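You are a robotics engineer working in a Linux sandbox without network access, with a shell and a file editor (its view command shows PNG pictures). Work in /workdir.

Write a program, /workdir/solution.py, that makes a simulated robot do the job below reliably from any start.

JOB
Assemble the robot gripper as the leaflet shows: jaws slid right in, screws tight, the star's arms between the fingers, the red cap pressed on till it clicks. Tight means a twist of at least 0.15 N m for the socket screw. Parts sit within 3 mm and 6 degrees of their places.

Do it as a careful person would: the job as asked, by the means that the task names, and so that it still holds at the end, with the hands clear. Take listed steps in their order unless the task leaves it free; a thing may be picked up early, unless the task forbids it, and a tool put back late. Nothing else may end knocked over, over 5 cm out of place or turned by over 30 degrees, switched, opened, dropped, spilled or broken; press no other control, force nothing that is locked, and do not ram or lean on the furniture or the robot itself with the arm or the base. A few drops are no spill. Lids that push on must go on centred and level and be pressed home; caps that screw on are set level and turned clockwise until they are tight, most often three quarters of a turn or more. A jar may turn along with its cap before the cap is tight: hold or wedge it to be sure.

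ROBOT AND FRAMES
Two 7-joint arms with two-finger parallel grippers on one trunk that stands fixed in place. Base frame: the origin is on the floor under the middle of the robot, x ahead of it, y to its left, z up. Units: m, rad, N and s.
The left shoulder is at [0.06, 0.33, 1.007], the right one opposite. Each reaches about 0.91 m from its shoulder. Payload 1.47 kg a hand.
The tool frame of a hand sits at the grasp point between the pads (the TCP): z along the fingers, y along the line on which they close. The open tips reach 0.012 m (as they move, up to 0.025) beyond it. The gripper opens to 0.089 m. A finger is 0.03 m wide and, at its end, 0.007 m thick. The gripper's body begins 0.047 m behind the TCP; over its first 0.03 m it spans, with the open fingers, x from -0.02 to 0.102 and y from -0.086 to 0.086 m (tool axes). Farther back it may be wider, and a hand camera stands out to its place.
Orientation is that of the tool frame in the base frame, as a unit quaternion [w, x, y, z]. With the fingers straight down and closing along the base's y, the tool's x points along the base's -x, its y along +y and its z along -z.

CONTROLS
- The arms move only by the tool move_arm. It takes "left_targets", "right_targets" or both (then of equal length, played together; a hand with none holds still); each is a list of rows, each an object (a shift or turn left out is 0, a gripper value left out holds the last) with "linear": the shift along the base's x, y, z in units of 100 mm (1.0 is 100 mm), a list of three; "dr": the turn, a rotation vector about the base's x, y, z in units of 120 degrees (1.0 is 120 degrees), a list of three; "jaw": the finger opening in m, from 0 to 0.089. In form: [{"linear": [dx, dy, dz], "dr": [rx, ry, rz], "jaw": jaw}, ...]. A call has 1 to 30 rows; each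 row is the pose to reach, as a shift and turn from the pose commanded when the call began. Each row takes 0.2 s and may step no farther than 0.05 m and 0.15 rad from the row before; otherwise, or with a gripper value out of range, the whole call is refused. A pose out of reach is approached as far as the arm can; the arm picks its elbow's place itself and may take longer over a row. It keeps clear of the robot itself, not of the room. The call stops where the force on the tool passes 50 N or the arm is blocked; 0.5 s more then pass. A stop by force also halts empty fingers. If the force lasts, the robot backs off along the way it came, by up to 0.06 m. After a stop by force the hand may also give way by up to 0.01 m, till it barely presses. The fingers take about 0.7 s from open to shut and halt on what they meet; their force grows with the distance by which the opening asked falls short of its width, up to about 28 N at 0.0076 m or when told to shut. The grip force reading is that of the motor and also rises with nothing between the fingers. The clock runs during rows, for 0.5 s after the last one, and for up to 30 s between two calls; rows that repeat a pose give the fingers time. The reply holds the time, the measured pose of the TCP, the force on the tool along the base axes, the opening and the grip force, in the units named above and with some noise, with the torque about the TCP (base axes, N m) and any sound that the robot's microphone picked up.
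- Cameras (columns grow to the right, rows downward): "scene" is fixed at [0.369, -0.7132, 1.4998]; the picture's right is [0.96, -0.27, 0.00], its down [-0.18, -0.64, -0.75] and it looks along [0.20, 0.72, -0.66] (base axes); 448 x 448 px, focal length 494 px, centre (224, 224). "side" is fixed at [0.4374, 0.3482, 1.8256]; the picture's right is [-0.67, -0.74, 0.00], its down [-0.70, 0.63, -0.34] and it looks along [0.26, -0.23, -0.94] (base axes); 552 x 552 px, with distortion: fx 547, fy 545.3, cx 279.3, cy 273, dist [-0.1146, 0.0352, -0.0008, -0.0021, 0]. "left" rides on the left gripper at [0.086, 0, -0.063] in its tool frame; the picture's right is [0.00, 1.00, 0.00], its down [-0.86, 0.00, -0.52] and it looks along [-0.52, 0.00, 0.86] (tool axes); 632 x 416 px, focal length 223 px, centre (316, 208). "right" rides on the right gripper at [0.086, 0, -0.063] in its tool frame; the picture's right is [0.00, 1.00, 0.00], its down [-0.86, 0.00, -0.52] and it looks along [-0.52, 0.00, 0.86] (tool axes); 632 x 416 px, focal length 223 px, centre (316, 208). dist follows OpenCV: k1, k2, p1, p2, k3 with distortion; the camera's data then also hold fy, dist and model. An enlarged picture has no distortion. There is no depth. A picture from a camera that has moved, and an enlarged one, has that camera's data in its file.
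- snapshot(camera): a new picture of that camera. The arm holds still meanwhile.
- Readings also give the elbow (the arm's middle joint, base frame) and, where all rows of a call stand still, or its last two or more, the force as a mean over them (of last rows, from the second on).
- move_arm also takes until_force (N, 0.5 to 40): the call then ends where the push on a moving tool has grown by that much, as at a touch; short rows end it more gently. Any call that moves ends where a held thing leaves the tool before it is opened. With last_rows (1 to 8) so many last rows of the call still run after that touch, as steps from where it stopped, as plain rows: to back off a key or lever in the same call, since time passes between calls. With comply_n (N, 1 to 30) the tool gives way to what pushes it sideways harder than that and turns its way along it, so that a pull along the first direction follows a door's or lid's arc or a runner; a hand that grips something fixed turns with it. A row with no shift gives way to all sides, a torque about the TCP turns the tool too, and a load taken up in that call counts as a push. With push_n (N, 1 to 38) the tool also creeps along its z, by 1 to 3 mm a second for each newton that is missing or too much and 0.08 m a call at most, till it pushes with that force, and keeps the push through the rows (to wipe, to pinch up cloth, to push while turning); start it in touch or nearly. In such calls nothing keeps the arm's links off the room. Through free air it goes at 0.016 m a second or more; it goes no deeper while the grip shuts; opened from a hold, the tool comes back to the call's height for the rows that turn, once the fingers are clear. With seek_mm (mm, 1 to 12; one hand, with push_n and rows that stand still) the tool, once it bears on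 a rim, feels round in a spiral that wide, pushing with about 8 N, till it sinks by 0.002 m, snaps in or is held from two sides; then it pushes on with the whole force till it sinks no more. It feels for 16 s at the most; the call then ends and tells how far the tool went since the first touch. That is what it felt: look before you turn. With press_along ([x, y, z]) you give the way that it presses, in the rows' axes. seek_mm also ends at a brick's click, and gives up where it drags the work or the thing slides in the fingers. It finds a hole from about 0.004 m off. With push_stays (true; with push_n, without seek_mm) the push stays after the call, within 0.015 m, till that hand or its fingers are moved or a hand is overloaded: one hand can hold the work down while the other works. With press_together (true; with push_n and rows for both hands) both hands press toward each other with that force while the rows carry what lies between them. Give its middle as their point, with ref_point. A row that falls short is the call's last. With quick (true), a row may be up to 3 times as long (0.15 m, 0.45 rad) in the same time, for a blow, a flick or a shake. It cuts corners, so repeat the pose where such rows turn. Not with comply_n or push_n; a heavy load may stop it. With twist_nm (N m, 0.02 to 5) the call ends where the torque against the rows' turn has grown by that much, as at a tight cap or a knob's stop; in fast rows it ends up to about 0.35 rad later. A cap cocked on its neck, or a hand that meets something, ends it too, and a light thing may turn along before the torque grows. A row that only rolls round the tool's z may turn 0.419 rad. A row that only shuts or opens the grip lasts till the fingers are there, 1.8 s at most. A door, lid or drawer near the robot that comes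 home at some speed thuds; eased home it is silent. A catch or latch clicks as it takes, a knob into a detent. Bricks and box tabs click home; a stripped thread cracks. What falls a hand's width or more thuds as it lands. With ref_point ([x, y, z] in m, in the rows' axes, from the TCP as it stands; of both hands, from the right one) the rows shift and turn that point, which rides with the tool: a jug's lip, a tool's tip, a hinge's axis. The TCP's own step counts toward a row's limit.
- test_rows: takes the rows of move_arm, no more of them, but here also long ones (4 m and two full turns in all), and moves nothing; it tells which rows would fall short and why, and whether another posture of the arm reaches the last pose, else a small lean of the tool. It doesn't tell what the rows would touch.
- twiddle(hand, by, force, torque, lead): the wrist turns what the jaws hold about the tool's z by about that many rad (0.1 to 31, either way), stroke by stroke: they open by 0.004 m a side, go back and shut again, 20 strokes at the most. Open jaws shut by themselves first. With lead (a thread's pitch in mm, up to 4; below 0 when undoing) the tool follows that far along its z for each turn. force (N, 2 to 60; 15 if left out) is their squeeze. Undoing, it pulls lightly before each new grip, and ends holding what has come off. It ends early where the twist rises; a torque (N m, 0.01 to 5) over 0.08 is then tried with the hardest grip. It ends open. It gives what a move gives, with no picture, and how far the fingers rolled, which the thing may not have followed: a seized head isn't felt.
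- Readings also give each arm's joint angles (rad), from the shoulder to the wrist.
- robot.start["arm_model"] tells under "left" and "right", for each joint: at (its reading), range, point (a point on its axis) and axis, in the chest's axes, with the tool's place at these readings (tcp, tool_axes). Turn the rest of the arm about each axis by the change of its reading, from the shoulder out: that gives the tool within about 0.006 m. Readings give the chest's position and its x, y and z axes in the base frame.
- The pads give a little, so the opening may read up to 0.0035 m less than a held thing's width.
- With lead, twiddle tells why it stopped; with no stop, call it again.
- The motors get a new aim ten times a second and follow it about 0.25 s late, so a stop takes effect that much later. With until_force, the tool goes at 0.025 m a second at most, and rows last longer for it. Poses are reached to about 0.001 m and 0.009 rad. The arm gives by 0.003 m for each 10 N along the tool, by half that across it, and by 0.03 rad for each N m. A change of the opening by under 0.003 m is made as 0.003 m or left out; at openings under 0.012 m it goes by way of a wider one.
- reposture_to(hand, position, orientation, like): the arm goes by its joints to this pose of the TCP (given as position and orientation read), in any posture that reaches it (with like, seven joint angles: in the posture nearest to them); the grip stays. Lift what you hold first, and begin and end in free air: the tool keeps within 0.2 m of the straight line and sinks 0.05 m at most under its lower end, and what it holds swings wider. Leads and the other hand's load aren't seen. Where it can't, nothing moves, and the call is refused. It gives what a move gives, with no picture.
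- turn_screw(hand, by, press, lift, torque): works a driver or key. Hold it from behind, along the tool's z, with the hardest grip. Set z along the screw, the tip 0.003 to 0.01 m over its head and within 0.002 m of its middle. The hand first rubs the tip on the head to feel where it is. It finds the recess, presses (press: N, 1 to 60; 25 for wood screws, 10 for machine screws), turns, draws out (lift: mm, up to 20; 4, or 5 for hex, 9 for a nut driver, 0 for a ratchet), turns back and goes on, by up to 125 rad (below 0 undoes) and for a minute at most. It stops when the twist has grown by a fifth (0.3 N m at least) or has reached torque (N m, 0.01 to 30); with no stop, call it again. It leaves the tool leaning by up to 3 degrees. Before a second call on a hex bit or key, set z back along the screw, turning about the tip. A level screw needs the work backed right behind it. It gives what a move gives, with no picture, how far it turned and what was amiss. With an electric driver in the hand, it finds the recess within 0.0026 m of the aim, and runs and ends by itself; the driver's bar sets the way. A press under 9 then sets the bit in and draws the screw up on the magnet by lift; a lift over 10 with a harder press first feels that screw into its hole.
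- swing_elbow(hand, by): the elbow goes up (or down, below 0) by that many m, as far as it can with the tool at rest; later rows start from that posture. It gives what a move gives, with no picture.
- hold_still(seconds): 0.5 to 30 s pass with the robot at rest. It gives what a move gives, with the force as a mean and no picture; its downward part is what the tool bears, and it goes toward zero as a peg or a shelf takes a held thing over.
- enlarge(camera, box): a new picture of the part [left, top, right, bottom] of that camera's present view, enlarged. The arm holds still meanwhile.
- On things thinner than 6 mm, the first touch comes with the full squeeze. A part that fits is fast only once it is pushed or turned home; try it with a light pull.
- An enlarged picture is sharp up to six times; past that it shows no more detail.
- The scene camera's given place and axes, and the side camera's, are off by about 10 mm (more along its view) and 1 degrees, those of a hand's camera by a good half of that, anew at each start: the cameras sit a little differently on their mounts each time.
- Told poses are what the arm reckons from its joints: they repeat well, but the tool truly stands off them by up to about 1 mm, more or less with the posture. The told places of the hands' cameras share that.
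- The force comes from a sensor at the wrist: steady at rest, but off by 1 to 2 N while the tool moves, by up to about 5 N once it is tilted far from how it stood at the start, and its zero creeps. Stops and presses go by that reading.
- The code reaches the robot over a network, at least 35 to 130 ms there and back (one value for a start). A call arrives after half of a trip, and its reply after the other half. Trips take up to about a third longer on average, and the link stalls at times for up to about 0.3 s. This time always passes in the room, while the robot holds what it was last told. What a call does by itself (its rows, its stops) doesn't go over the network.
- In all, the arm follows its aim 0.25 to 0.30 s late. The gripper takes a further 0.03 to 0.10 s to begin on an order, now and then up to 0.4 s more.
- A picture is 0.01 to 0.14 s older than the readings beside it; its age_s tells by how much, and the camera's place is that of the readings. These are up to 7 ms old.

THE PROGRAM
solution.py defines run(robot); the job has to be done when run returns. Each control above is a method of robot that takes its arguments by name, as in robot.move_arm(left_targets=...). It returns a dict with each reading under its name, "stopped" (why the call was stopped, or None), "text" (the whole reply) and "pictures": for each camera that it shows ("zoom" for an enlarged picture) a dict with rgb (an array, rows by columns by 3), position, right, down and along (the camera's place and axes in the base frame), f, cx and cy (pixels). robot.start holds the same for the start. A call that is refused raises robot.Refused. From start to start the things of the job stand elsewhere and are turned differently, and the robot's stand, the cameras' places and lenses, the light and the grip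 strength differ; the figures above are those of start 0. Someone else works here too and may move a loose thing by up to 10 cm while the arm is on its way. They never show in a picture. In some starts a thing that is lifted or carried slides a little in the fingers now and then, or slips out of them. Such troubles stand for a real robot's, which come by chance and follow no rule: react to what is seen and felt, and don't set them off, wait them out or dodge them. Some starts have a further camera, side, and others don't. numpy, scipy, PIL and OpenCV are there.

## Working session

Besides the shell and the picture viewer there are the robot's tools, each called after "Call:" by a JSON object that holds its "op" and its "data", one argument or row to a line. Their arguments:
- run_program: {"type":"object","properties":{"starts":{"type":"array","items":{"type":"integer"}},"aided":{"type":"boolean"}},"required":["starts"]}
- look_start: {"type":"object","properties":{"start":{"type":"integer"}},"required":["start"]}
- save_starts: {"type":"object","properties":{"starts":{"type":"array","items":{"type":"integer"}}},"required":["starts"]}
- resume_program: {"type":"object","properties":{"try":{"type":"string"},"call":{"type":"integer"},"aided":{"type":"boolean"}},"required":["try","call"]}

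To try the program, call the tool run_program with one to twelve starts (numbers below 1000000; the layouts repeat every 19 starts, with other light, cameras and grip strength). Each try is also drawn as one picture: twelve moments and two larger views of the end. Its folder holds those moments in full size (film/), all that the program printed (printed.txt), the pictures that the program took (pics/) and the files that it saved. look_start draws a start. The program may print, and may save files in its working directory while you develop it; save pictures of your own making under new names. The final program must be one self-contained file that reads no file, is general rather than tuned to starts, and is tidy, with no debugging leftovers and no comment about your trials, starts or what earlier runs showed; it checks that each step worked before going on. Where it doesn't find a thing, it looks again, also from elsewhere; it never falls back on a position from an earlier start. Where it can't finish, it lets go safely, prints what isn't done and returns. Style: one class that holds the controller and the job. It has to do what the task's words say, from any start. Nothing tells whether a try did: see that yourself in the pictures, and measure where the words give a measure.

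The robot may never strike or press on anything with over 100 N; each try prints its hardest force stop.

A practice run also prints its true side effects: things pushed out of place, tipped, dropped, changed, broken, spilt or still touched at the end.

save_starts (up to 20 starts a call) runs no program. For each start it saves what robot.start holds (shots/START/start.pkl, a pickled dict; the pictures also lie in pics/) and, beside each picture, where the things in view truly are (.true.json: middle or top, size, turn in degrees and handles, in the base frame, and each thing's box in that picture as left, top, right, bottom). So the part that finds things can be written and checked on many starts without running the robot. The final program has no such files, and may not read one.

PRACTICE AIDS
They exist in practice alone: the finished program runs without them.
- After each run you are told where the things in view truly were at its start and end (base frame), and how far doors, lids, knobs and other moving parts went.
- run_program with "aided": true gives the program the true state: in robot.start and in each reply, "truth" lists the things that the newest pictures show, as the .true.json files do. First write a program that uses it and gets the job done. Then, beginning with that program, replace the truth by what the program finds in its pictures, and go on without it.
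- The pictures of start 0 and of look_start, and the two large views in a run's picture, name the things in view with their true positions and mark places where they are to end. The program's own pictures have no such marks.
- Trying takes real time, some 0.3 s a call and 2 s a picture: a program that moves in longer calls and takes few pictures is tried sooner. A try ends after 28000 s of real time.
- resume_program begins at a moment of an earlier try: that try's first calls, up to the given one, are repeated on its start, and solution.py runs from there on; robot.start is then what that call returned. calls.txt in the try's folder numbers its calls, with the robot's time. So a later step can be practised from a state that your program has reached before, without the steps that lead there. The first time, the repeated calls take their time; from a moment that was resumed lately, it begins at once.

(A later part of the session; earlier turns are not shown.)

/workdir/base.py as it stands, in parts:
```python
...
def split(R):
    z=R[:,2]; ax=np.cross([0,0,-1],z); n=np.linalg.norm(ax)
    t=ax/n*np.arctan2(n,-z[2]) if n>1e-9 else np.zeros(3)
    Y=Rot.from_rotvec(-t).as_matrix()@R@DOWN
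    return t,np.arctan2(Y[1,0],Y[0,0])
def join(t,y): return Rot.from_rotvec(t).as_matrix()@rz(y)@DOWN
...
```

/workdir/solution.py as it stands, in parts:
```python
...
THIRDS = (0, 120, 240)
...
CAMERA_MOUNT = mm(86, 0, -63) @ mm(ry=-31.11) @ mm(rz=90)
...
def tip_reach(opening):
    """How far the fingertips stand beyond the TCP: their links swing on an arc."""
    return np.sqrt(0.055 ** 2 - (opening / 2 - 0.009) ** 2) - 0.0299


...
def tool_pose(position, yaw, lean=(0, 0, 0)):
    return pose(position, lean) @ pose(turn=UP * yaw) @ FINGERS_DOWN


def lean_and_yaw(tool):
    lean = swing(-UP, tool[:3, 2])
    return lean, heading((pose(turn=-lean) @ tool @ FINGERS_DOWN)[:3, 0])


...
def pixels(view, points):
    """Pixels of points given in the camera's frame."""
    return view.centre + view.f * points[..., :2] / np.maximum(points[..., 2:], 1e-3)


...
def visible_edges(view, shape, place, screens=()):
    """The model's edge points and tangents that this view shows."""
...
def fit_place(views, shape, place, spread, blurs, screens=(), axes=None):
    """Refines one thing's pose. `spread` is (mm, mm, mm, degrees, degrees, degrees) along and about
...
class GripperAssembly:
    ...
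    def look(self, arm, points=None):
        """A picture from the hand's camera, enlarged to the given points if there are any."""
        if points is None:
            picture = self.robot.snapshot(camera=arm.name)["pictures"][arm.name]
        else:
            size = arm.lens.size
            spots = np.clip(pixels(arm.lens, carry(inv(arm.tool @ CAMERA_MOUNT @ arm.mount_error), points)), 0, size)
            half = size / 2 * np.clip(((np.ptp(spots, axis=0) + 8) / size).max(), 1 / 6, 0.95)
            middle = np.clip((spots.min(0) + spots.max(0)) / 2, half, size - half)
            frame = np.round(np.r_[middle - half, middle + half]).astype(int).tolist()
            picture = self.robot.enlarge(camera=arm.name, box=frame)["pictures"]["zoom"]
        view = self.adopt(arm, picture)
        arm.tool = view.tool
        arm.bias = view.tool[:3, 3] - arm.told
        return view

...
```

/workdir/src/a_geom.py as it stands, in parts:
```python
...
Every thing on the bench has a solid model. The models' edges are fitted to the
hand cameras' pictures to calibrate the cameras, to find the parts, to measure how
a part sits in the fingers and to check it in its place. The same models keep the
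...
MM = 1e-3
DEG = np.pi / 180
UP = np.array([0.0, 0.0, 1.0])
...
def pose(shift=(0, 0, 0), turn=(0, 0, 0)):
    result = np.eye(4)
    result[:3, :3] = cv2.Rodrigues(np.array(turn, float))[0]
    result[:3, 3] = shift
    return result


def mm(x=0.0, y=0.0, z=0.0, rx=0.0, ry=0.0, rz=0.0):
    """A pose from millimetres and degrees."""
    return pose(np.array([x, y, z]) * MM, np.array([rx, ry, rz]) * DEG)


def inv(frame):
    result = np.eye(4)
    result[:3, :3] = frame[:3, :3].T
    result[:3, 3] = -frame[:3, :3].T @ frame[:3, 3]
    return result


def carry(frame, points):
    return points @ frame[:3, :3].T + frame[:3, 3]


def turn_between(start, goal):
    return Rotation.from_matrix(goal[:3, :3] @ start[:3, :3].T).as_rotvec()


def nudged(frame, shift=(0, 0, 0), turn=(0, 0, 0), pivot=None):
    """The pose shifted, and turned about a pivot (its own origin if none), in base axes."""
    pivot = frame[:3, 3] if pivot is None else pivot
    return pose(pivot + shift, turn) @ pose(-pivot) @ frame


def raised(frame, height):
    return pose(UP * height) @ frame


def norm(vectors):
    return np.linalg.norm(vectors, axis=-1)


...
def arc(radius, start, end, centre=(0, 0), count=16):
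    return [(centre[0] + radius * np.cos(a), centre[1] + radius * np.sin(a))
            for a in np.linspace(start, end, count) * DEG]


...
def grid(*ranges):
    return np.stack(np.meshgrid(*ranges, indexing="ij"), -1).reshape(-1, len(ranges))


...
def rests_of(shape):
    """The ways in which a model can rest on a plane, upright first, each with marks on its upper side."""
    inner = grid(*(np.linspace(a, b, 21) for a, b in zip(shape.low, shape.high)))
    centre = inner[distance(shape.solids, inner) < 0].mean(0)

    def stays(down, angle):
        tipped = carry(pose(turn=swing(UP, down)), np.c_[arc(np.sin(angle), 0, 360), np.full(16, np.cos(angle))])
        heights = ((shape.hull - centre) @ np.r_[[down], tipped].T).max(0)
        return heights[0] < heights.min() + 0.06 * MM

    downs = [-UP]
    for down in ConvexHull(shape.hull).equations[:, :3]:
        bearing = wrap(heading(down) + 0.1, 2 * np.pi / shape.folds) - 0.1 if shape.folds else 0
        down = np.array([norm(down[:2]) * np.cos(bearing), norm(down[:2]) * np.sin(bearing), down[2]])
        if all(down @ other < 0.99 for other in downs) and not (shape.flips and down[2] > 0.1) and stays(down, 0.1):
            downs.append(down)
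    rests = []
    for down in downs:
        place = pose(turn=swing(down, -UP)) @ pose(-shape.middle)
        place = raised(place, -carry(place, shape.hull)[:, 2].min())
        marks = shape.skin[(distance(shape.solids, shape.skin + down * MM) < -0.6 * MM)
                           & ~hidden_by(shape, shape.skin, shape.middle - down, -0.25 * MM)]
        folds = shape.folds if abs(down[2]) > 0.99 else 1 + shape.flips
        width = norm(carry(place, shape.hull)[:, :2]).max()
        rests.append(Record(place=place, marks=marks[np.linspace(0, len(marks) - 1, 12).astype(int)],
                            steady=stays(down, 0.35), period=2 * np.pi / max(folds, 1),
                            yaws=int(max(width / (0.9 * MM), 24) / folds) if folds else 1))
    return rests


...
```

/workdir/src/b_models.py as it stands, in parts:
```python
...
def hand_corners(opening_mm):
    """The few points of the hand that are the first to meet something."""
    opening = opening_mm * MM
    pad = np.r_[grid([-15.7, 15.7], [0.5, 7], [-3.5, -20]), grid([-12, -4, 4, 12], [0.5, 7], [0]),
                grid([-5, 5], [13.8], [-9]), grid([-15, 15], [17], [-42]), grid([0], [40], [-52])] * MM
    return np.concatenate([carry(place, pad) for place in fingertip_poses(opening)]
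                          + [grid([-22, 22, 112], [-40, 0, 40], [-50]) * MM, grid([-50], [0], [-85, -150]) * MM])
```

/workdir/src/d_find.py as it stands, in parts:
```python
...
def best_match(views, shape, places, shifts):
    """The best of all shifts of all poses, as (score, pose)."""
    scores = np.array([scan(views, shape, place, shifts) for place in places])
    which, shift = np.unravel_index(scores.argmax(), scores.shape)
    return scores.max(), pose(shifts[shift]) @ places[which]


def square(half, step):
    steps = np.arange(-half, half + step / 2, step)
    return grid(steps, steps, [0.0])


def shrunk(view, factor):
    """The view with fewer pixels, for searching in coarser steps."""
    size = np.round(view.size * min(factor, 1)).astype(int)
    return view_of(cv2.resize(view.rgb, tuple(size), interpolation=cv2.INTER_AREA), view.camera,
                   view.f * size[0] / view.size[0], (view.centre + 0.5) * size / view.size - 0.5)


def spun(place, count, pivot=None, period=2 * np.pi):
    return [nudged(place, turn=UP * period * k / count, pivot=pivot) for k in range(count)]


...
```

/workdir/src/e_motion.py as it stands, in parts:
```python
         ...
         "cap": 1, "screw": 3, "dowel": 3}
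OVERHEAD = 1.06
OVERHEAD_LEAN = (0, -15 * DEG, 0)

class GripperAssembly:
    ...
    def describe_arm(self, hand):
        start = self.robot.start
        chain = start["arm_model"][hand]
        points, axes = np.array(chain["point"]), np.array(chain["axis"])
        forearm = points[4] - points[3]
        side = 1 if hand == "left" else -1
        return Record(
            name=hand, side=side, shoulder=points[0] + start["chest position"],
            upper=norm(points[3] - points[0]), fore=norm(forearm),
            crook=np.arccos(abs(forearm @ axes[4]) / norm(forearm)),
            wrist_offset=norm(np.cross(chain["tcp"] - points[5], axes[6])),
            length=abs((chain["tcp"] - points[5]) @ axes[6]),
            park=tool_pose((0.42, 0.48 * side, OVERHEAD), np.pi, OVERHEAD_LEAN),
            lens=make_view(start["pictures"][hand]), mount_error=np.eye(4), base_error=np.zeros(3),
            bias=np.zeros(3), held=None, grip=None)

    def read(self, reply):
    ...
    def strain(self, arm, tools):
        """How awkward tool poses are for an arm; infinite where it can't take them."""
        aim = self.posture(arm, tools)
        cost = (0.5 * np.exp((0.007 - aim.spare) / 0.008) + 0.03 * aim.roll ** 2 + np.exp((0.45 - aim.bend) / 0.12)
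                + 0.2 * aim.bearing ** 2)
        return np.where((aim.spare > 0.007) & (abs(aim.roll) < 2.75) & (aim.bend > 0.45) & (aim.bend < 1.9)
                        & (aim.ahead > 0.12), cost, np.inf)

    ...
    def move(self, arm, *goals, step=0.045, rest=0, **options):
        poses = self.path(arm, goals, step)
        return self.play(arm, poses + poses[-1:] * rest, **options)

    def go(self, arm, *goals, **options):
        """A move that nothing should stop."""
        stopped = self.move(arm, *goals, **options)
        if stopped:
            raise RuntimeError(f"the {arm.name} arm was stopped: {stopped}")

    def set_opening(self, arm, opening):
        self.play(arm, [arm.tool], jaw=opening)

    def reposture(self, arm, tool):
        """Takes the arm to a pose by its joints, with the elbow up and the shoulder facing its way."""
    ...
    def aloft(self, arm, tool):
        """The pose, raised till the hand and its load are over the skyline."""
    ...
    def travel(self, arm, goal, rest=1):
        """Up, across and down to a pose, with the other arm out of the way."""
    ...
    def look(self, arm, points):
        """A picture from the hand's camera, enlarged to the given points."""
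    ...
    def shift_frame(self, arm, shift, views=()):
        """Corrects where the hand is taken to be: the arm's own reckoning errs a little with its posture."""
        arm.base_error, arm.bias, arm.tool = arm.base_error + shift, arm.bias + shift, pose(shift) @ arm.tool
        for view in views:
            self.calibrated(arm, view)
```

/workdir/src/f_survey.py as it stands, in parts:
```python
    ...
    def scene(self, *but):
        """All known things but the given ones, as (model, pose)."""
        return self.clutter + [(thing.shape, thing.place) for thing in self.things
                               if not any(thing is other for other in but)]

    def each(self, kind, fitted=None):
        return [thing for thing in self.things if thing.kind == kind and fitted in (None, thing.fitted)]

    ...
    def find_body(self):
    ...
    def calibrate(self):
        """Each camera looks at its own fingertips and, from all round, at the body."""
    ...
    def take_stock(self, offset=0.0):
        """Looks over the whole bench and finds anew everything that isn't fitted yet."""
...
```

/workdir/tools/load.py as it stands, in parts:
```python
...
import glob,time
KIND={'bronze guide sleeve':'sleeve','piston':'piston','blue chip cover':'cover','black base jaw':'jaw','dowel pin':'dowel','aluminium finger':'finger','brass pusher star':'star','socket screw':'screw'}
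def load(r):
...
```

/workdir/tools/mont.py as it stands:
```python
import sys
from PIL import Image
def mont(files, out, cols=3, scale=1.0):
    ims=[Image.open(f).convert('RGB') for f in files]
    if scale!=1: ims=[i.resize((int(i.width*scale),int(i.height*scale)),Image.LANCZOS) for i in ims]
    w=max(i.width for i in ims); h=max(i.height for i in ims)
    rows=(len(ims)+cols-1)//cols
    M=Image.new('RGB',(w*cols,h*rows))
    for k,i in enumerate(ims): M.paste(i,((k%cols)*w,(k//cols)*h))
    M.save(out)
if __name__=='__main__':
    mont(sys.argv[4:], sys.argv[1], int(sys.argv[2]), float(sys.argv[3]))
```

```bash
cd /workdir && sed -i 's/steady=stays(down, 0.35)/steady=stays(down, 0.5)/' src/a_geom.py && python3 - <<'E'
s=open('/workdir/src/e_motion.py').read()
s=s.replace('''OVERHEAD = 1.06
''','''# In the leaflet's order: what each part sits on, its poses there, and how far (mm) it goes in.
SEATS = {
    "sleeve": ("body", [mm(z=42)], 43),
    "piston": ("body", [mm(z=42)], 43),
    "jaw": ("body", [mm(rz=a) @ mm(38.6, 0, 66) for a in THIRDS], 48),
    "cover": ("body", [mm(z=86)], 67),
    "dowel": ("jaw", [mm(14.5, 0, 19)], 12),
    "finger": ("jaw", [mm(5.5, 0, 30.9)], 10),
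    "screw": ("finger", [mm(-10.5, 0, 0)], 13),
    "star": ("body", [mm(z=130, rz=60)], 23),
    "cap": ("body", [mm(z=143)], 10),
}
OVERHEAD = 1.06
''')
open('/workdir/src/e_motion.py','w').write(s)
E
cat > src/g_handle.py <<'E'

    # ------------------------------------------------------------ measuring things

    def look_at(self, arm, shape, place, margin=0.008):
        return self.look(arm, carry(place, grid(*zip(shape.low - margin, shape.high + margin))))

    def viewpoint(self, arm, point, yaw, aside):
        """A handy pose over the skyline, near the given yaw, from which the camera looks down on a point."""
        choices = []
        for turn in np.arange(-6, 6) * 30 * DEG:
            tool = self.aloft(arm, tool_pose(point, yaw + turn))
            for _ in range(3):
                camera = tool @ CAMERA_MOUNT
                ray = camera[:3, :3] @ (aside, -0.45, 1)
                miss = point - camera[:3, 3] - ray * (point[2] - camera[2, 3]) / min(ray[2], -0.3)
                tool = self.aloft(arm, tool_pose(tool[:3, 3] + miss * (1, 1, 0), yaw + turn))
            choices.append((self.strain(arm, tool) + 0.3 * abs(turn) + 8 * (1 + tool[2, 2]), tool))
        return min(choices, key=lambda choice: choice[0])[1]

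    def inspect(self, arm, thing, yaw):
        """Measures a loose thing from two sides. Fails if it isn't where it was."""
        shape, others = thing.shape, self.scene(thing)
        middle, views = carry(thing.place, shape.middle), []
        for aside in (-0.3, 0.3):
            self.travel(arm, self.viewpoint(arm, middle, yaw, aside))
            yaw = lean_and_yaw(arm.tool)[1]
            views.append(self.look_at(arm, shape, thing.place, 0.025))
        coarse = [shrunk(view, 260 / view.f) for view in views]
        turns = [nudged(place, turn=UP * angle * DEG, pivot=middle) for angle in (-8, 0, 8)
                 for place in spun(thing.place, 2, middle)]
        start = best_match(coarse, shape, turns, square(7.5 * MM, 1.5 * MM))[1]
        place, match = fit_place(views, shape, start, (2, 2, 3, 0, 0, 4), (1.5, 0.7, 0.3), others)
        self.note("  inspect", thing.kind, (place - thing.place)[:3, 3] / MM, match) #DEV
        self.show(views, shape, place) #DEV
        if match < 0.3:
            raise RuntimeError(f"the {thing.kind} is not where it was")
        thing.place = place
        sunk = self.bench - carry(place, shape.hull)[:, 2].min()
        if abs(sunk) < 2.2 * MM and thing.kind != "screw":
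            thing.place = raised(place, sunk)
            self.shift_frame(arm, UP * sunk)

    def measure_grip(self, arm):
        """Measures how the held thing sits in the fingers."""
        thing = arm.held
        view = self.look_at(arm, thing.shape, arm.tool @ arm.grip)
        axes = arm.tool @ pose(UP * (tip_reach(arm.opening) - 4 * MM))
        place, match = fit_place([view], thing.shape, arm.tool @ arm.grip, (0.5, 0.4, 0.25, 0.7, 2, 0.7),
                                 (1, 0.5, 0.25), self.scene(thing), axes)
        self.note("  grip", self.apart(axes, arm.tool @ arm.grip, place), match, arm.opening) #DEV
        self.show([view], thing.shape, place) #DEV
        arm.grip = inv(arm.tool) @ place

    def align(self, arm):
        """Takes the hand's bearings from the body and what is fitted to it."""
        view = self.look(arm, carry(self.body.place, np.array([(x, y, z) for x, y in arc(0.062, 0, 360)
                                                                for z in (0.07, 0.1)])))
        fitted = [(thing.shape, thing.place) for thing in self.things if thing.fitted and thing is not self.body]
        if arm.held:
            view.screens.append((arm.held.shape, arm.tool @ arm.grip))
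        place, match = fit_place([view], self.body.shape, self.body.place, (1.5, 1.5, 1.5, 0, 0, 0),
                                 (1.5, 0.7, 0.3, 0.2), fitted)
        self.note("  align", (self.body.place - place)[:3, 3] / MM, match, arm.base_error / MM) #DEV
        self.show([view], self.body.shape, place, fitted) #DEV
        if match > 0.35:
            self.shift_frame(arm, (self.body.place - place)[:3, 3], [view])
        return view

    # ------------------------------------------------------------ handling things

    def pick(self, thing, plan):
        arm, grasp = plan.arm, plan.grasp
        back = pose(-UP * (grasp.depth + 0.01))
        self.set_opening(arm, grasp.width + 2 * plan.gap)
        self.travel(arm, plan.start @ grasp.tool @ back)
        view = self.look_at(arm, thing.shape, thing.place)
        start, match = fit_place([view], thing.shape, plan.start, (0.4, 0.4, 0.4, 0, 0, 1), (1, 0.5, 0.25),
                                 self.scene(thing))
        self.note("  before", self.apart(arm.tool, plan.start, start), match) #DEV
        self.show([view], thing.shape, start) #DEV
        if match < 0.25:
            raise RuntimeError(f"the {thing.kind} is not where it was")
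        tool = start @ grasp.tool
        self.go(arm, tool @ back, tool, step=0.005, until_force=5)
        self.set_opening(arm, 0)
        self.note("  closed", arm.opening, grasp.width, arm.force, self.apart(arm.tool, tool, arm.tool)) #DEV
        if not -4.5 * MM < arm.opening - grasp.width < 2 * MM:
            raise RuntimeError(f"the fingers did not close on the {thing.kind}")
        arm.held, arm.grip = thing, inv(arm.tool) @ start
        self.go(arm, raised(arm.tool, 0.02), step=0.007)
        self.go(arm, self.aloft(arm, arm.tool), step=0.03)

    def let_go(self, arm, width):
        thing = arm.held
        thing.place, arm.held = arm.tool @ arm.grip, None
        self.set_opening(arm, width + 5 * MM)
        top = carry(thing.place, thing.shape.hull)[:, 2].max()
        self.go(arm, raised(arm.tool, top + 0.012 - carry(arm.tool, hand_corners(20))[:, 2].min()), step=0.012, rest=1)

    def insert(self, arm, plan):
        thing, seat = arm.held, plan.seat
        way = -seat.place[:3, 0] if thing.kind == "jaw" else -UP
        end = raised(plan.end, 0.5 * MM) if thing.kind == "jaw" else plan.end

        def tool_at(depth):
            return pose(way * depth) @ end @ inv(arm.grip)

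        self.travel(arm, tool_at(-seat.depth - 0.006))
        self.measure_grip(arm)
        self.align(arm)
        self.go(arm, tool_at(-seat.depth - 0.003), rest=1)
        free = arm.force
        stopped = self.move(arm, tool_at(0.002 * (seat.let_go is seat.place)), step=2.5 * MM, until_force=6)
        self.note("  insert", stopped, self.apart(seat.place, end, arm.tool @ arm.grip), arm.force - free, self.sounds()) #DEV

    def transfer(self, thing, seats):
        plan = self.plan(thing, seats)
        self.inspect(plan.arm, thing, lean_and_yaw(plan.start @ plan.grasp.tool)[1])
        plan = self.plan(thing, seats, plan.arm)
        self.note("  plan", plan.arm.name, plan.cost, plan.grasp.depth, plan.grasp.cost, np.arccos(-plan.grasp.tool[2, 2]) / DEG, plan.seat is None) #DEV
        arm = plan.arm
        self.pick(thing, plan)
        self.insert(arm, plan)
        self.let_go(arm, plan.grasp.width)
        view = self.look_at(arm, thing.shape, plan.seat.place)
        place, match = fit_place([view], thing.shape, plan.seat.place, (1, 1, 1, 0, 0, 2), (1.5, 0.7, 0.3),
                                 self.scene(thing))
        self.note("  seated", self.apart(plan.seat.place, plan.seat.place, place), match, self.truth(thing.kind, place)) #DEV
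        self.show([view], thing.shape, place, self.scene(thing)) #DEV
        thing.place, thing.fitted = plan.seat.place, True
E
cat > src/h_job.py <<'E'

    # ------------------------------------------------------------ the leaflet's steps

    def seats(self, kind):
        host, places, depth = SEATS[kind]
        seats = [Record(place=thing.place @ place, depth=depth * MM) for thing in self.each(host, True)
                 for place in places]
        for seat in seats:
            seat.let_go = seat.place
            if kind == "sleeve":
                seat.let_go, seat.depth = raised(seat.place, 27 * MM), seat.depth - 27 * MM
        return [seat for seat in seats
                if all(norm((thing.place - seat.place)[:3, 3]) > 0.015 for thing in self.each(kind, True))]

    def prepare(self):
        for arm in self.arms.values():
            self.reposture(arm, arm.park)
            self.set_opening(arm, 0.03)
        self.find_body()
        self.calibrate()
        self.take_stock()

    def work(self):
        if not self.things: #DEV
            self.prepare()
        for kind in SEATS:
            if kind == "star":
                break
            while self.seats(kind):
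                self.checkpoint(kind) #DEV
                self.transfer(self.each(kind, False)[0], self.seats(kind))
        self.checkpoint("end") #DEV
E
cat > dev_hooks.py <<'E'


import pickle, time, traceback, os
np.set_printoptions(precision=3, suppress=True, linewidth=220)
KIND={'bronze guide sleeve':'sleeve','piston':'piston','blue chip cover':'cover','black base jaw':'jaw','dowel pin':'dowel','aluminium finger':'finger','brass pusher star':'star','socket screw':'screw'}
class Proxy:
    def __init__(s, robot): s.r, s.n, s.start, s.Refused, s.truth, s.log = robot, 0, robot.start, robot.Refused, robot.start.get('truth'), open('replies.txt', 'w')
    def __getattr__(s, name):
        def call(**kw):
            s.n += 1; out = getattr(s.r, name)(**kw); s.truth = out.get('truth') or s.truth
            if name not in ('enlarge', 'snapshot'): print('##', s.n, name, {k: (len(v) if k.endswith('targets') else v) for k, v in kw.items()}, out['text'].replace('\n', ' | '), file=s.log, flush=True)
            return out
        return call
class Dev(GripperAssembly):
    shots = 0
    def note(s, *a):
        def f(x):
            if isinstance(x, (float, np.floating)): return f'{x:.4f}' if abs(x) < 0.1 else f'{x:.2f}'
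            if isinstance(x, np.ndarray): return '[' + ' '.join(f'{v:.3f}' if abs(x).max() < 1.2 and x.size == 3 and x[2] > 0.7 else f'{v:.2f}' if abs(x).max() < 1 else f'{v:.1f}' for v in x.ravel()) + ']'
            return str(x)
        with open('out.txt', 'a') as o: print(f"{s.reply['clock']:.0f}s #{s.robot.n}", *map(f, a), file=o)
    def apart(s, axes, a, b): return np.r_[(b - a)[:3, 3] @ axes[:3, :3] / MM, turn_between(a, b) @ axes[:3, :3] / DEG]
    def sounds(s): return [l for l in s.reply['text'].split('\n') if 'sound' in l.lower() or 'hear' in l.lower()] or ''
    def truth(s, kind, place):
        c = [t for t in s.robot.truth or [] if KIND.get(t['name']) == kind]
        if not c: return ''
        t = min(c, key=lambda t: norm(t['centre'] - place[:3, 3])); return f"truth {t['centre']} yaw {t['yaw']} tilt {t['tilt']} {t['foot_top_z']}"
    def show(s, views, shape, place, screens=()):
        for view in views:
            im = (255 * (view.rgb / 255.) ** 0.7).astype(np.uint8)
            for u, v in pixels(view, carry(inv(view.camera) @ place, visible_edges(view, shape, place, screens)[0])): cv2.circle(im, (int(u * 16), int(v * 16)), 18, (255, 0, 255), -1, cv2.LINE_AA, 4)
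            s.shots += 1; name = f'o{s.robot.n:04d}_{s.shots % 10}'; cv2.putText(im, name, (3, 16), 0, 0.6, (255, 255, 0), 2); cv2.imwrite(name + '.jpg', im[..., ::-1])
            kind = [k for k, m in s.models.items() if m is shape]
            with open('views.pkl', 'ab') as o: pickle.dump(dict(n=s.robot.n, kind=kind, place=place, png=cv2.imencode('.png', view.rgb)[1], camera=view.camera, f=view.f, centre=view.centre, tool=getattr(view, 'tool', None), opening=getattr(view, 'opening', 0), things=[(t.kind, t.place, t.fitted) for t in s.things]), o)
    def checkpoint(s, tag):
        s.note('CHECK', tag, time.strftime('%H:%M:%S'))
        pickle.dump(dict(things=[{k: v for k, v in vars(t).items() if k != 'shape'} for t in s.things], clutter=s.clutter, working=s.working, survey=Record(bare=s.survey.bare, corner=s.survey.corner),
                         arms={h: (a.mount_error, a.base_error, a.bias, a.grip, [i for i, t in enumerate(s.things) if t is a.held]) for h, a in s.arms.items()}, start={k: v for k, v in s.first.items() if k in ('arm_model', 'pictures', 'chest position')}), open(f'state_{s.robot.n}.pkl', 'wb'))
def make(robot):
    p = Proxy(robot); st = None
    if RESUME:
        st = pickle.load(open(RESUME, 'rb')); p.start = {**robot.start, **st['start']}; p.n = int(RESUME.split('_')[-1][:-4])
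    j = Dev(p); j.first = p.start
    if st:
        for t in st['things']: vars(j.add(t['kind'], t['place'])).update(t)
        j.body = j.things[0]; j.bench = j.body.place[2, 3]; j.clutter, j.working, j.survey = st['clutter'], st['working'], st['survey']
        for h, a in j.arms.items():
            a.mount_error, a.base_error, a.bias, a.grip, held = st['arms'][h]; a.held = j.things[held[0]] if held else None
        j.read(p.hold_still(seconds=0.5))
    return j
def run(robot):
    j = make(robot)
    try: (EXPERIMENT or Dev.work)(j)
    except Exception: j.note(traceback.format_exc()[-1500:]); print('FAILED')
E
cat > build.py <<'E'
"usage: build.py dev [resume.pkl|-] [experiment.py] | final"
import sys,glob,re
src=''.join(open(f).read() for f in sorted(glob.glob('/workdir/src/*.py')))
if sys.argv[1]=='dev':
    res=sys.argv[2] if len(sys.argv)>2 and sys.argv[2]!='-' else None
    src+=f"\nRESUME={res and '/workdir/'+res!r}\nEXPERIMENT=None\n"+open('/workdir/dev_hooks.py').read()
    if len(sys.argv)>3: src+=open(sys.argv[3]).read()
else:
    src=''.join(l for l in src.splitlines(True) if '#DEV' not in l)
compile(src,'solution.py','exec')
open('/workdir/solution.py','w').write(src)
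E
python3 build.py dev
```

```text
(no output)
```

Call:
{"op": "run_program", "data": {
  "starts": [13],
  "aided": true
}}

```text
start 13: the program ran to its end; ended at 520 s after 285 calls; force stops 0; side effects: none; picture: runs/009_start13/film.png
truly, at the start (base frame, m): bronze guide sleeve middle [0.485, -0.026, 0.752], turned -166.0 degrees; piston middle [0.64, 0.213, 0.796], turned -175.0 degrees; blue chip cover middle [0.697, -0.29, 0.748], turned -131.0 degrees; black base jaw middle [0.561, -0.039, 0.755], turned -2.0 degrees; dowel pin middle [0.522, -0.462, 0.751], turned -138.0 degrees; aluminium finger middle [0.492, 0.039, 0.771], turned -16.0 degrees; black base jaw middle [0.398, 0.008, 0.755], turned 99.0 degrees; dowel pin middle [0.524, -0.38, 0.751], turned 117.0 degrees; aluminium finger middle [0.644, 0.116, 0.771], turned 153.0 degrees; black base jaw middle [0.457, 0.166, 0.755], turned -156.0 degrees; dowel pin middle [0.344, -0.442, 0.751], turned 99.0 degrees; aluminium finger middle [0.539, 0.178, 0.771], turned -33.0 degrees; brass pusher star middle [0.53, -0.522, 0.747], turned -77.0 degrees; socket screw middle [0.465, -0.355, 0.758], turned -90.0 degrees; socket screw middle [0.465, -0.395, 0.758], turned -90.0 degrees; socket screw middle [0.465, -0.435, 0.758], turned -90.0 degrees
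truly, at the end (base frame, m): bronze guide sleeve middle [0.56, -0.15, 0.792], turned 169.0 degrees; piston middle [0.56, -0.15, 0.835], turned -153.0 degrees; blue chip cover middle [0.56, -0.15, 0.832], turned -138.0 degrees; black base jaw middle [0.599, -0.15, 0.821], turned 0.0 degrees; dowel pin middle [0.613, -0.15, 0.836], turned -76.0 degrees; aluminium finger middle [0.604, -0.15, 0.868], turned 0.0 degrees; black base jaw middle [0.541, -0.116, 0.821], turned 120.0 degrees; dowel pin middle [0.534, -0.104, 0.836], turned 146.0 degrees; aluminium finger middle [0.438, -0.036, 0.752], turned -18.0 degrees; black base jaw middle [0.54, -0.184, 0.821], turned -120.0 degrees; dowel pin middle [0.533, -0.197, 0.836], turned 62.0 degrees; aluminium finger middle [0.537, -0.189, 0.868], turned -120.0 degrees; brass pusher star middle [0.53, -0.522, 0.747], turned -77.0 degrees; socket screw middle [0.465, -0.355, 0.758], turned -90.0 degrees; socket screw middle [0.465, -0.395, 0.758], turned -90.0 degrees; socket screw middle [0.465, -0.435, 0.758], turned -90.0 degrees
FAILED
```

```bash
cd /workdir; cat runs/009*/out.txt
```

```text
14s #6 body [0.554 -0.149 0.723] 0.68
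33s #15 mount left [-1.1 -0.7 -14.8] [0.560 -0.149 0.737] [0.49 0.60 0.60 0.62 0.65 0.69]
56s #26 mount right [-2.3 5.1 7.4] [0.561 -0.151 0.741] [0.71 0.72 0.62 0.65 0.69 0.61]
100s #52 found rack 0.84 [0.446 -0.395 0.739] 1.00
100s #52 found holder 0.82 [0.666 -0.425 0.740] 1.00
100s #52 found key 0.81 [0.665 -0.425 0.750] 1.00
100s #52 found star 0.92 [0.543 -0.520 0.740] 1.00
100s #52 found piston 0.84 [0.642 0.213 0.739] 1.00
100s #52 found finger 0.81 [0.647 0.116 0.739] 1.00
100s #52 found finger 0.78 [0.542 0.178 0.739] 1.00
100s #52 found finger 0.71 [0.494 0.039 0.739] 1.00
100s #52 found jaw 0.84 [0.460 0.166 0.739] 1.00
100s #52 found jaw 0.83 [0.564 -0.039 0.739] 1.00
100s #52 found jaw 0.82 [0.400 0.009 0.739] 1.00
100s #52 found sleeve 0.87 [0.487 -0.025 0.740] 1.00
100s #52 found cover 0.80 [0.699 -0.291 0.740] 1.00
100s #52 found cap 0.95 [0.540 -0.426 0.740] 1.00
100s #52 found dowel 0.87 [0.523 -0.462 0.740] 1.00
100s #52 found dowel 0.87 [0.525 -0.380 0.739] 1.00
100s #52 found dowel 0.81 [0.345 -0.442 0.738] 1.00
100s #52 CHECK sleeve 02:27:51
100s #52   plan pass 0.0050 1106 1 2.47
140s #57   inspect sleeve [-1.2 0.2 -0.9] 0.48
140s #57   plan pass 0.0050 1106 1 2.47
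140s #57   plan right 2.47 0.0065 1.48 0.0000 False
145s #60   before [-0.48 -0.08 0.27 -0.00 -0.00 -0.00] 0.73
149s #62   closed 0.0473 0.0472 [0.20 -0.20 0.00] [0.57 -0.23 0.19 -0.07 0.22 -0.05]
155s #66   grip [0.18 -0.16 0.12 -0.07 0.20 0.00] 0.75 0.0473
155s #67   align [0.26 -0.41 0.25] 0.70 [-0.3 1.0 -2.4]
158s #69   insert None [-0.17 -0.63 0.22 -0.32 -0.14 0.09] [0.20 0.10 0.00] 
161s #72   seated [0.1 0.0 -1.8 0.0 0.0 0.0] 0.77 truth [0.56, -0.15, 0.792] yaw 169.0 tilt 0 [0.78, 0.804]
161s #72 CHECK piston 02:28:29
161s #72   plan pass 0.0050 1538 1 0.91
172s #77   inspect piston [-2.1 -0.1 1.2] 0.50
172s #77   plan pass 0.0050 1538 1 0.91
172s #77   plan left 0.91 0.0280 0.15 8.00 False
177s #80   before [0.05 -0.06 0.11 0.00 -0.00 -0.00] 0.54
181s #82   closed 0.0139 0.0139 [0.50 -0.10 0.40] [-0.06 0.19 0.18 0.08 0.13 0.18]
188s #86   grip [0.25 -0.04 0.02 0.22 0.39 0.01] 0.58 0.0139
188s #87   align [-0.1 0.1 1.2] 0.71 [0.323 -1.034 0.932]
195s #89   insert stopped in row 20 (left hand): the force on the tool changed by as much as was asked; the commanded pose now lies on the row's line, as far along as the tool got [1.4 -0.3 -0.2 -0.1 -0.2 -0.0] [-0.1 0.2 1.2] 
198s #92   seated [1.1 -0.7 -0.4 0.0 0.0 0.0] 0.60 truth [0.561, -0.15, 0.835] yaw -153.0 tilt 0 [0.78, 0.891]
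198s #92 CHECK jaw 02:29:00
198s #92   plan pass 0.0050 4302 1 0.91
212s #97   inspect jaw [-2.3 0.2 -0.7] 0.64
212s #97   plan pass 0.0050 4302 1 0.91
212s #97   plan right 0.91 0.0050 0.15 0.0000 False
217s #100   before [-0.47 -0.42 -0.15 -0.00 -0.00 -0.01] 0.77
220s #102   closed 0.0201 0.0198 [0.10 0.00 -0.20] [-0.22 0.09 -0.54 -0.34 -0.07 -0.01]
226s #106   grip [-0.43 0.30 0.12 -0.17 -0.01 -0.07] 0.78 0.0201
226s #107   align [-0.02 0.20 -0.33] 0.70 [-0.1 0.6 -2.0]
233s #109   insert None [-1.3 0.5 -0.5 0.4 -0.1 -0.1] [-2.1 -2.2 2.3] 
235s #112   seated [-0.48 0.31 -0.63 0.00 0.00 -0.01] 0.63 truth [0.542, -0.183, 0.821] yaw -120.0 tilt 0 [0.806, 0.837]
235s #112 CHECK jaw 02:29:33
235s #112   plan pass 0.0050 4302 176 2.06
242s #116   inspect jaw [-1.8 0.2 0.1] 0.60
242s #116   plan pass 0.0050 4302 144 2.05
242s #116   plan right 2.05 0.0050 0.55 22.00 False
248s #119   before [-0.03 0.03 0.62 -0.14 -0.00 -0.34] 0.71
251s #121   closed 0.0381 0.0379 [-0.30 -0.10 -0.20] [-0.14 -0.53 -0.21 -0.06 -0.01 -0.01]
257s #125   grip [-0.46 -0.55 0.24 0.09 -0.11 0.01] 0.69 0.0381
257s #126   align [0.01 -0.18 0.60] 0.70 [-0.1 0.8 -3.0]
264s #128   insert None [-0.66 -0.12 0.20 0.22 -0.16 0.15] [2.8 -2.2 0.5] 
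266s #131   seated [-0.85 0.11 -0.22 0.00 0.00 0.32] 0.78 truth [0.598, -0.15, 0.821] yaw 0.0 tilt 0 [0.806, 0.837]
266s #131 CHECK jaw 02:30:06
266s #131   plan pass 0.0050 4302 1 1.06
272s #135   inspect jaw [-1.3 0.3 0.4] 0.69
272s #135   plan pass 0.0050 4302 1 1.06
272s #135   plan right 1.06 0.0080 0.14 8.00 False
276s #138   before [-0.26 -0.03 0.48 -0.00 0.00 -0.02] 0.83
279s #140   closed 0.0201 0.0198 [0.00 0.20 0.10] [-0.52 -0.60 0.09 0.09 0.20 -0.01]
284s #144   grip [-0.16 -0.46 0.18 -0.08 0.39 0.01] 0.71 0.0201
284s #145   align [-0.473 0.170 0.836] 0.65 [-0.1 0.7 -2.8]
291s #147   insert None [-0.45 -0.47 0.55 -0.15 -0.22 -0.09] [-1.1 2.5 0.0] 
293s #150   seated [-0.81 0.10 -0.01 0.00 0.00 -0.14] 0.70 truth [0.541, -0.117, 0.821] yaw 120.0 tilt 0 [0.806, 0.837]
293s #150 CHECK cover 02:30:28
293s #150   plan pass 0.0050 196 10 2.16
302s #154   inspect cover [-0.99 0.42 -0.03] 0.65
302s #154   plan pass 0.0050 196 10 2.18
302s #154   plan right 2.18 0.0100 1.04 0.0000 False
307s #157   before [-0.20 -0.21 0.66 0.00 -0.00 -0.00] 0.70
310s #159   closed 0.0231 0.0240 [0.00 0.00 -0.10] [-0.01 -0.21 0.29 -0.34 -0.14 0.02]
315s #163   grip [-0.24 -0.11 0.25 -0.16 0.59 0.07] 0.63 0.0231
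315s #164   align [0.404 -0.147 1.135] 0.70 [-0.5 0.8 -3.5]
323s #166   insert None [-0.04 0.25 -0.59 0.06 0.31 -0.07] [-1.1 -0.3 3.2] 
326s #169   seated [0.13 0.59 -0.90 0.00 0.00 -0.00] 0.59 truth [0.56, -0.15, 0.832] yaw -138.0 tilt 0 [0.825, 0.84]
326s #169 CHECK dowel 02:30:56
326s #169   plan pass 0.0050 1106 15 2.36
337s #173   inspect dowel [-0.50 -0.20 -0.55] 0.53
337s #173   plan pass 0.0050 1106 15 2.36
337s #173   plan right 2.36 0.0065 1.44 8.00 False
347s #176   before [-0.19 0.24 -0.14 0.00 -0.00 0.00] 0.75
350s #178   closed 0.0099 0.0100 [0.10 -0.10 0.10] [-0.08 -0.39 -0.09 0.28 0.09 0.23]
356s #182   grip [0.25 -0.29 -0.01 -0.32 0.42 0.04] 0.67 0.0099
356s #183   align [0.44 -0.07 0.64] 0.79 [-0.1 0.7 -2.6]
360s #185   insert None [0.16 -0.15 0.54 -0.24 0.01 0.32] [-0.6 -0.2 4.4] 
362s #188   seated [0.05 -0.27 0.37 0.00 0.00 -0.00] 0.75 truth [0.613, -0.15, 0.836] yaw -77.0 tilt 0 [0.825, 0.847]
362s #188 CHECK dowel 02:31:32
362s #188   plan pass 0.0050 1106 23 2.41
373s #192   inspect dowel [0.23 -0.04 0.09] 0.40
373s #192   plan pass 0.0050 1106 23 2.41
373s #192   plan right 2.41 0.0065 1.44 8.00 False
381s #195   before [-0.36 -0.11 -0.32 -0.00 0.00 -0.00] 0.74
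384s #197   closed 0.0099 0.0100 [0.00 0.10 0.00] [-0.22 0.11 -0.11 0.15 0.32 0.01]
390s #201   grip [0.14 0.01 -0.08 0.01 0.53 -0.00] 0.73 0.0099
390s #202   align [-0.61 0.09 -0.47] 0.73 [0.3 0.6 -2.3]
394s #204   insert None [-0.28 -0.86 -0.07 -0.28 0.14 0.30] [-1.6 -0.3 4.2] 
396s #207   seated [-0.14 -0.46 -0.31 0.00 0.00 -0.00] 0.79 truth [0.534, -0.104, 0.836] yaw 148.0 tilt 0 [0.825, 0.847]
396s #207 CHECK dowel 02:32:06
396s #207   plan pass 0.0050 1106 15 2.62
405s #211   inspect dowel [-0.01 0.27 -0.64] 0.50
405s #211   plan pass 0.0050 1106 15 2.62
405s #211   plan right 2.62 0.0065 1.44 8.00 False
411s #214   before [-0.66 0.30 -0.64 0.00 -0.00 0.00] 0.74
414s #216   closed 0.0099 0.0100 [0.00 0.00 0.20] [0.65 0.07 0.43 -0.20 -0.03 0.26]
420s #220   grip [0.42 0.14 -0.04 -0.10 0.76 0.01] 0.62 0.0099
420s #221   align [0.17 -0.67 -0.73] 0.68 [-0.3 0.7 -1.8]
424s #223   insert None [-0.29 0.41 0.19 -0.02 0.17 -0.01] [-1.9 0.0 4.9] 
427s #226   seated [0.04 0.14 -0.12 0.00 0.00 -0.00] 0.70 truth [0.534, -0.196, 0.836] yaw 62.0 tilt 0 [0.825, 0.847]
427s #226 CHECK finger 02:32:35
427s #226   plan pass 0.0050 5048 1 0.79
438s #231   inspect finger [-2.3 -0.1 0.5] 0.51
438s #231   plan pass 0.0050 5048 1 0.79
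438s #231   plan left 0.79 0.0280 0.14 0.0000 False
443s #234   before [-0.46 -0.28 -0.12 -0.00 0.00 -0.14] 0.68
447s #236   closed 0.0241 0.0238 [0.400 0.400 0.800] [-0.28 0.02 0.57 -0.00 0.00 -0.05]
453s #240   grip [-0.42 0.02 -0.02 0.01 -0.21 -0.07] 0.72 0.0241
453s #241   align [0.34 -0.74 0.37] 0.74 [0.2 -0.9 1.6]
456s #243   insert None [0.09 0.23 0.57 -0.07 -0.11 -0.31] [-0.1 1.3 4.6] 
459s #246   seated [-0.11 0.52 0.18 0.00 0.00 -0.31] 0.72 truth [0.538, -0.112, 0.868] yaw 120.0 tilt 0 [0.837, 0.899]
459s #246 CHECK finger 02:33:03
459s #246   plan pass 0.0050 5048 1 1.59
471s #251   inspect finger [-2.3 -0.0 -1.2] 0.53
471s #251   plan pass 0.0050 5048 1 1.46
471s #251   plan right 1.46 0.0280 0.11 22.00 False
477s #254   before [-0.14 0.13 0.07 0.00 0.00 0.01] 0.74
481s #256   closed 0.0241 0.0238 [-0.10 0.30 0.20] [-0.11 0.15 -0.11 -0.07 -0.42 0.16]
488s #260   grip [-0.8 0.1 1.0 0.1 -2.1 0.0] 0.16 0.0241
488s #261   align [0.09 0.68 -0.37] 0.70 [-0.1 0.0 -2.0]
491s #263   insert stopped in row 3 (right hand): the force on the tool changed by as much as was asked; the commanded pose now lies on the row's line, as far along as the tool got [0.7 -0.1 9.4 0.2 -0.1 -0.0] [1.1 -0.3 -10.5] 
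493s #266   seated [1.3 -0.2 0.3 0.0 0.0 -0.4] 0.73 truth [0.537, -0.189, 0.868] yaw -120.0 tilt 0 [0.837, 0.899]
493s #266 CHECK finger 02:33:32
493s #266   plan pass 0.0050 5048 1 0.80
500s #270   inspect finger [-1.4 0.6 0.6] 0.52
500s #270   plan pass 0.0050 5048 1 0.80
500s #270   plan right 0.80 0.0280 0.12 8.00 False
504s #273   before [0.06 0.04 0.32 0.04 -0.00 0.26] 0.45
508s #275   closed 0.0241 0.0238 [0.20 0.00 0.50] [0.67 0.66 -0.77 0.03 0.00 0.29]
514s #279   grip [-0.19 0.61 -0.02 -0.31 -0.08 0.21] 0.63 0.0241
514s #280   align [0.4 -0.2 1.5] 0.81 [-0.0 0.7 -3.5]
517s #282   insert None [-0.0 0.8 1.2 -0.2 0.1 0.3] [0.0 -0.4 5.6] 
520s #285   seated [-0.33 0.64 0.51 0.00 0.00 0.14] 0.69 truth [0.604, -0.15, 0.868] yaw 0.0 tilt 0 [0.837, 0.899]
520s #285 CHECK screw 02:33:56
520s #285 Traceback (most recent call last):
  File "solution.py", line 1573, in run
    try: (EXPERIMENT or Dev.work)(j)
         ~~~~~~~~~~~~~~~~~~~~~~~~^^^
  File "solution.py", line 1516, in work
    self.transfer(self.each(kind, False)[0], self.seats(kind))
                  ~~~~~~~~~~~~~~~~~~~~~~^^^
IndexError: list index out of range
```

```bash
cd /workdir; ls runs/009_start13/o02[4-8]*; python3 tools/mont.py v/a.png 4 0.7 runs/009_start13/o0246* runs/009_start13/o026[016]* runs/009_start13/o028[05]* runs/009_start13/o0057_1* runs/009_start13/o0192_*| head -0; grep -n -i -E "thud|click|sound|heard" runs/009_start13/replies.txt | cut -c1-200 | head; tail -1 runs/009_start13/replies.txt
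```

```text
runs/009_start13/o0240_8.jpg
runs/009_start13/o0241_9.jpg
runs/009_start13/o0246_0.jpg
runs/009_start13/o0251_1.jpg
runs/009_start13/o0251_2.jpg
runs/009_start13/o0254_3.jpg
runs/009_start13/o0260_4.jpg
runs/009_start13/o0261_5.jpg
runs/009_start13/o0266_6.jpg
runs/009_start13/o0270_7.jpg
runs/009_start13/o0270_8.jpg
runs/009_start13/o0273_9.jpg
runs/009_start13/o0279_0.jpg
runs/009_start13/o0280_1.jpg
runs/009_start13/o0285_2.jpg
## 284 move_arm {'right_targets': 5} clock: 520.1 | left_position: [0.4194, 0.4788, 1.0614] | left_orientation: [0.0, 0.991, -0.001, 0.132] | left_ft_force: [-0.2, 0.0, 0.6] | left_torque: [-0.01, -0.04, 0.0] | left_gripper_width: 0.0292 | left_gripper_force: 0.1 | left_joint angles: [-1.995, 1.278, 2.279, 2.222, -0.991, 1.656, 0.429] | left_elbow: [-0.0152, 0.593, 1.1239] | right_position: [0.6142, -0.1502, 0.9357] | right_orientation: [-0.002, 0.998, 0.001, -0.071] | right_ft_force: [0.3, 0.0, 0.1] | right_torque: [0.01, 0.06, 0.0] | right_gripper_width: 0.0292 | right_gripper_force: 0.0 | right_joint angles: [-2.075, -0.976, 1.798, 1.333, 0.918, 1.662, -0.185] | right_elbow: [0.225, -0.1361, 1.162] | right joints allow a turn about the tool's z of: [3.316, -3.142] | chest position: [0.0001, 0.0, 1.007] | chest axes: [[1.0, 0.0, 0.0], [0.0, 1.0, 0.0], [0.0, 0.0, 1.0]]
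```

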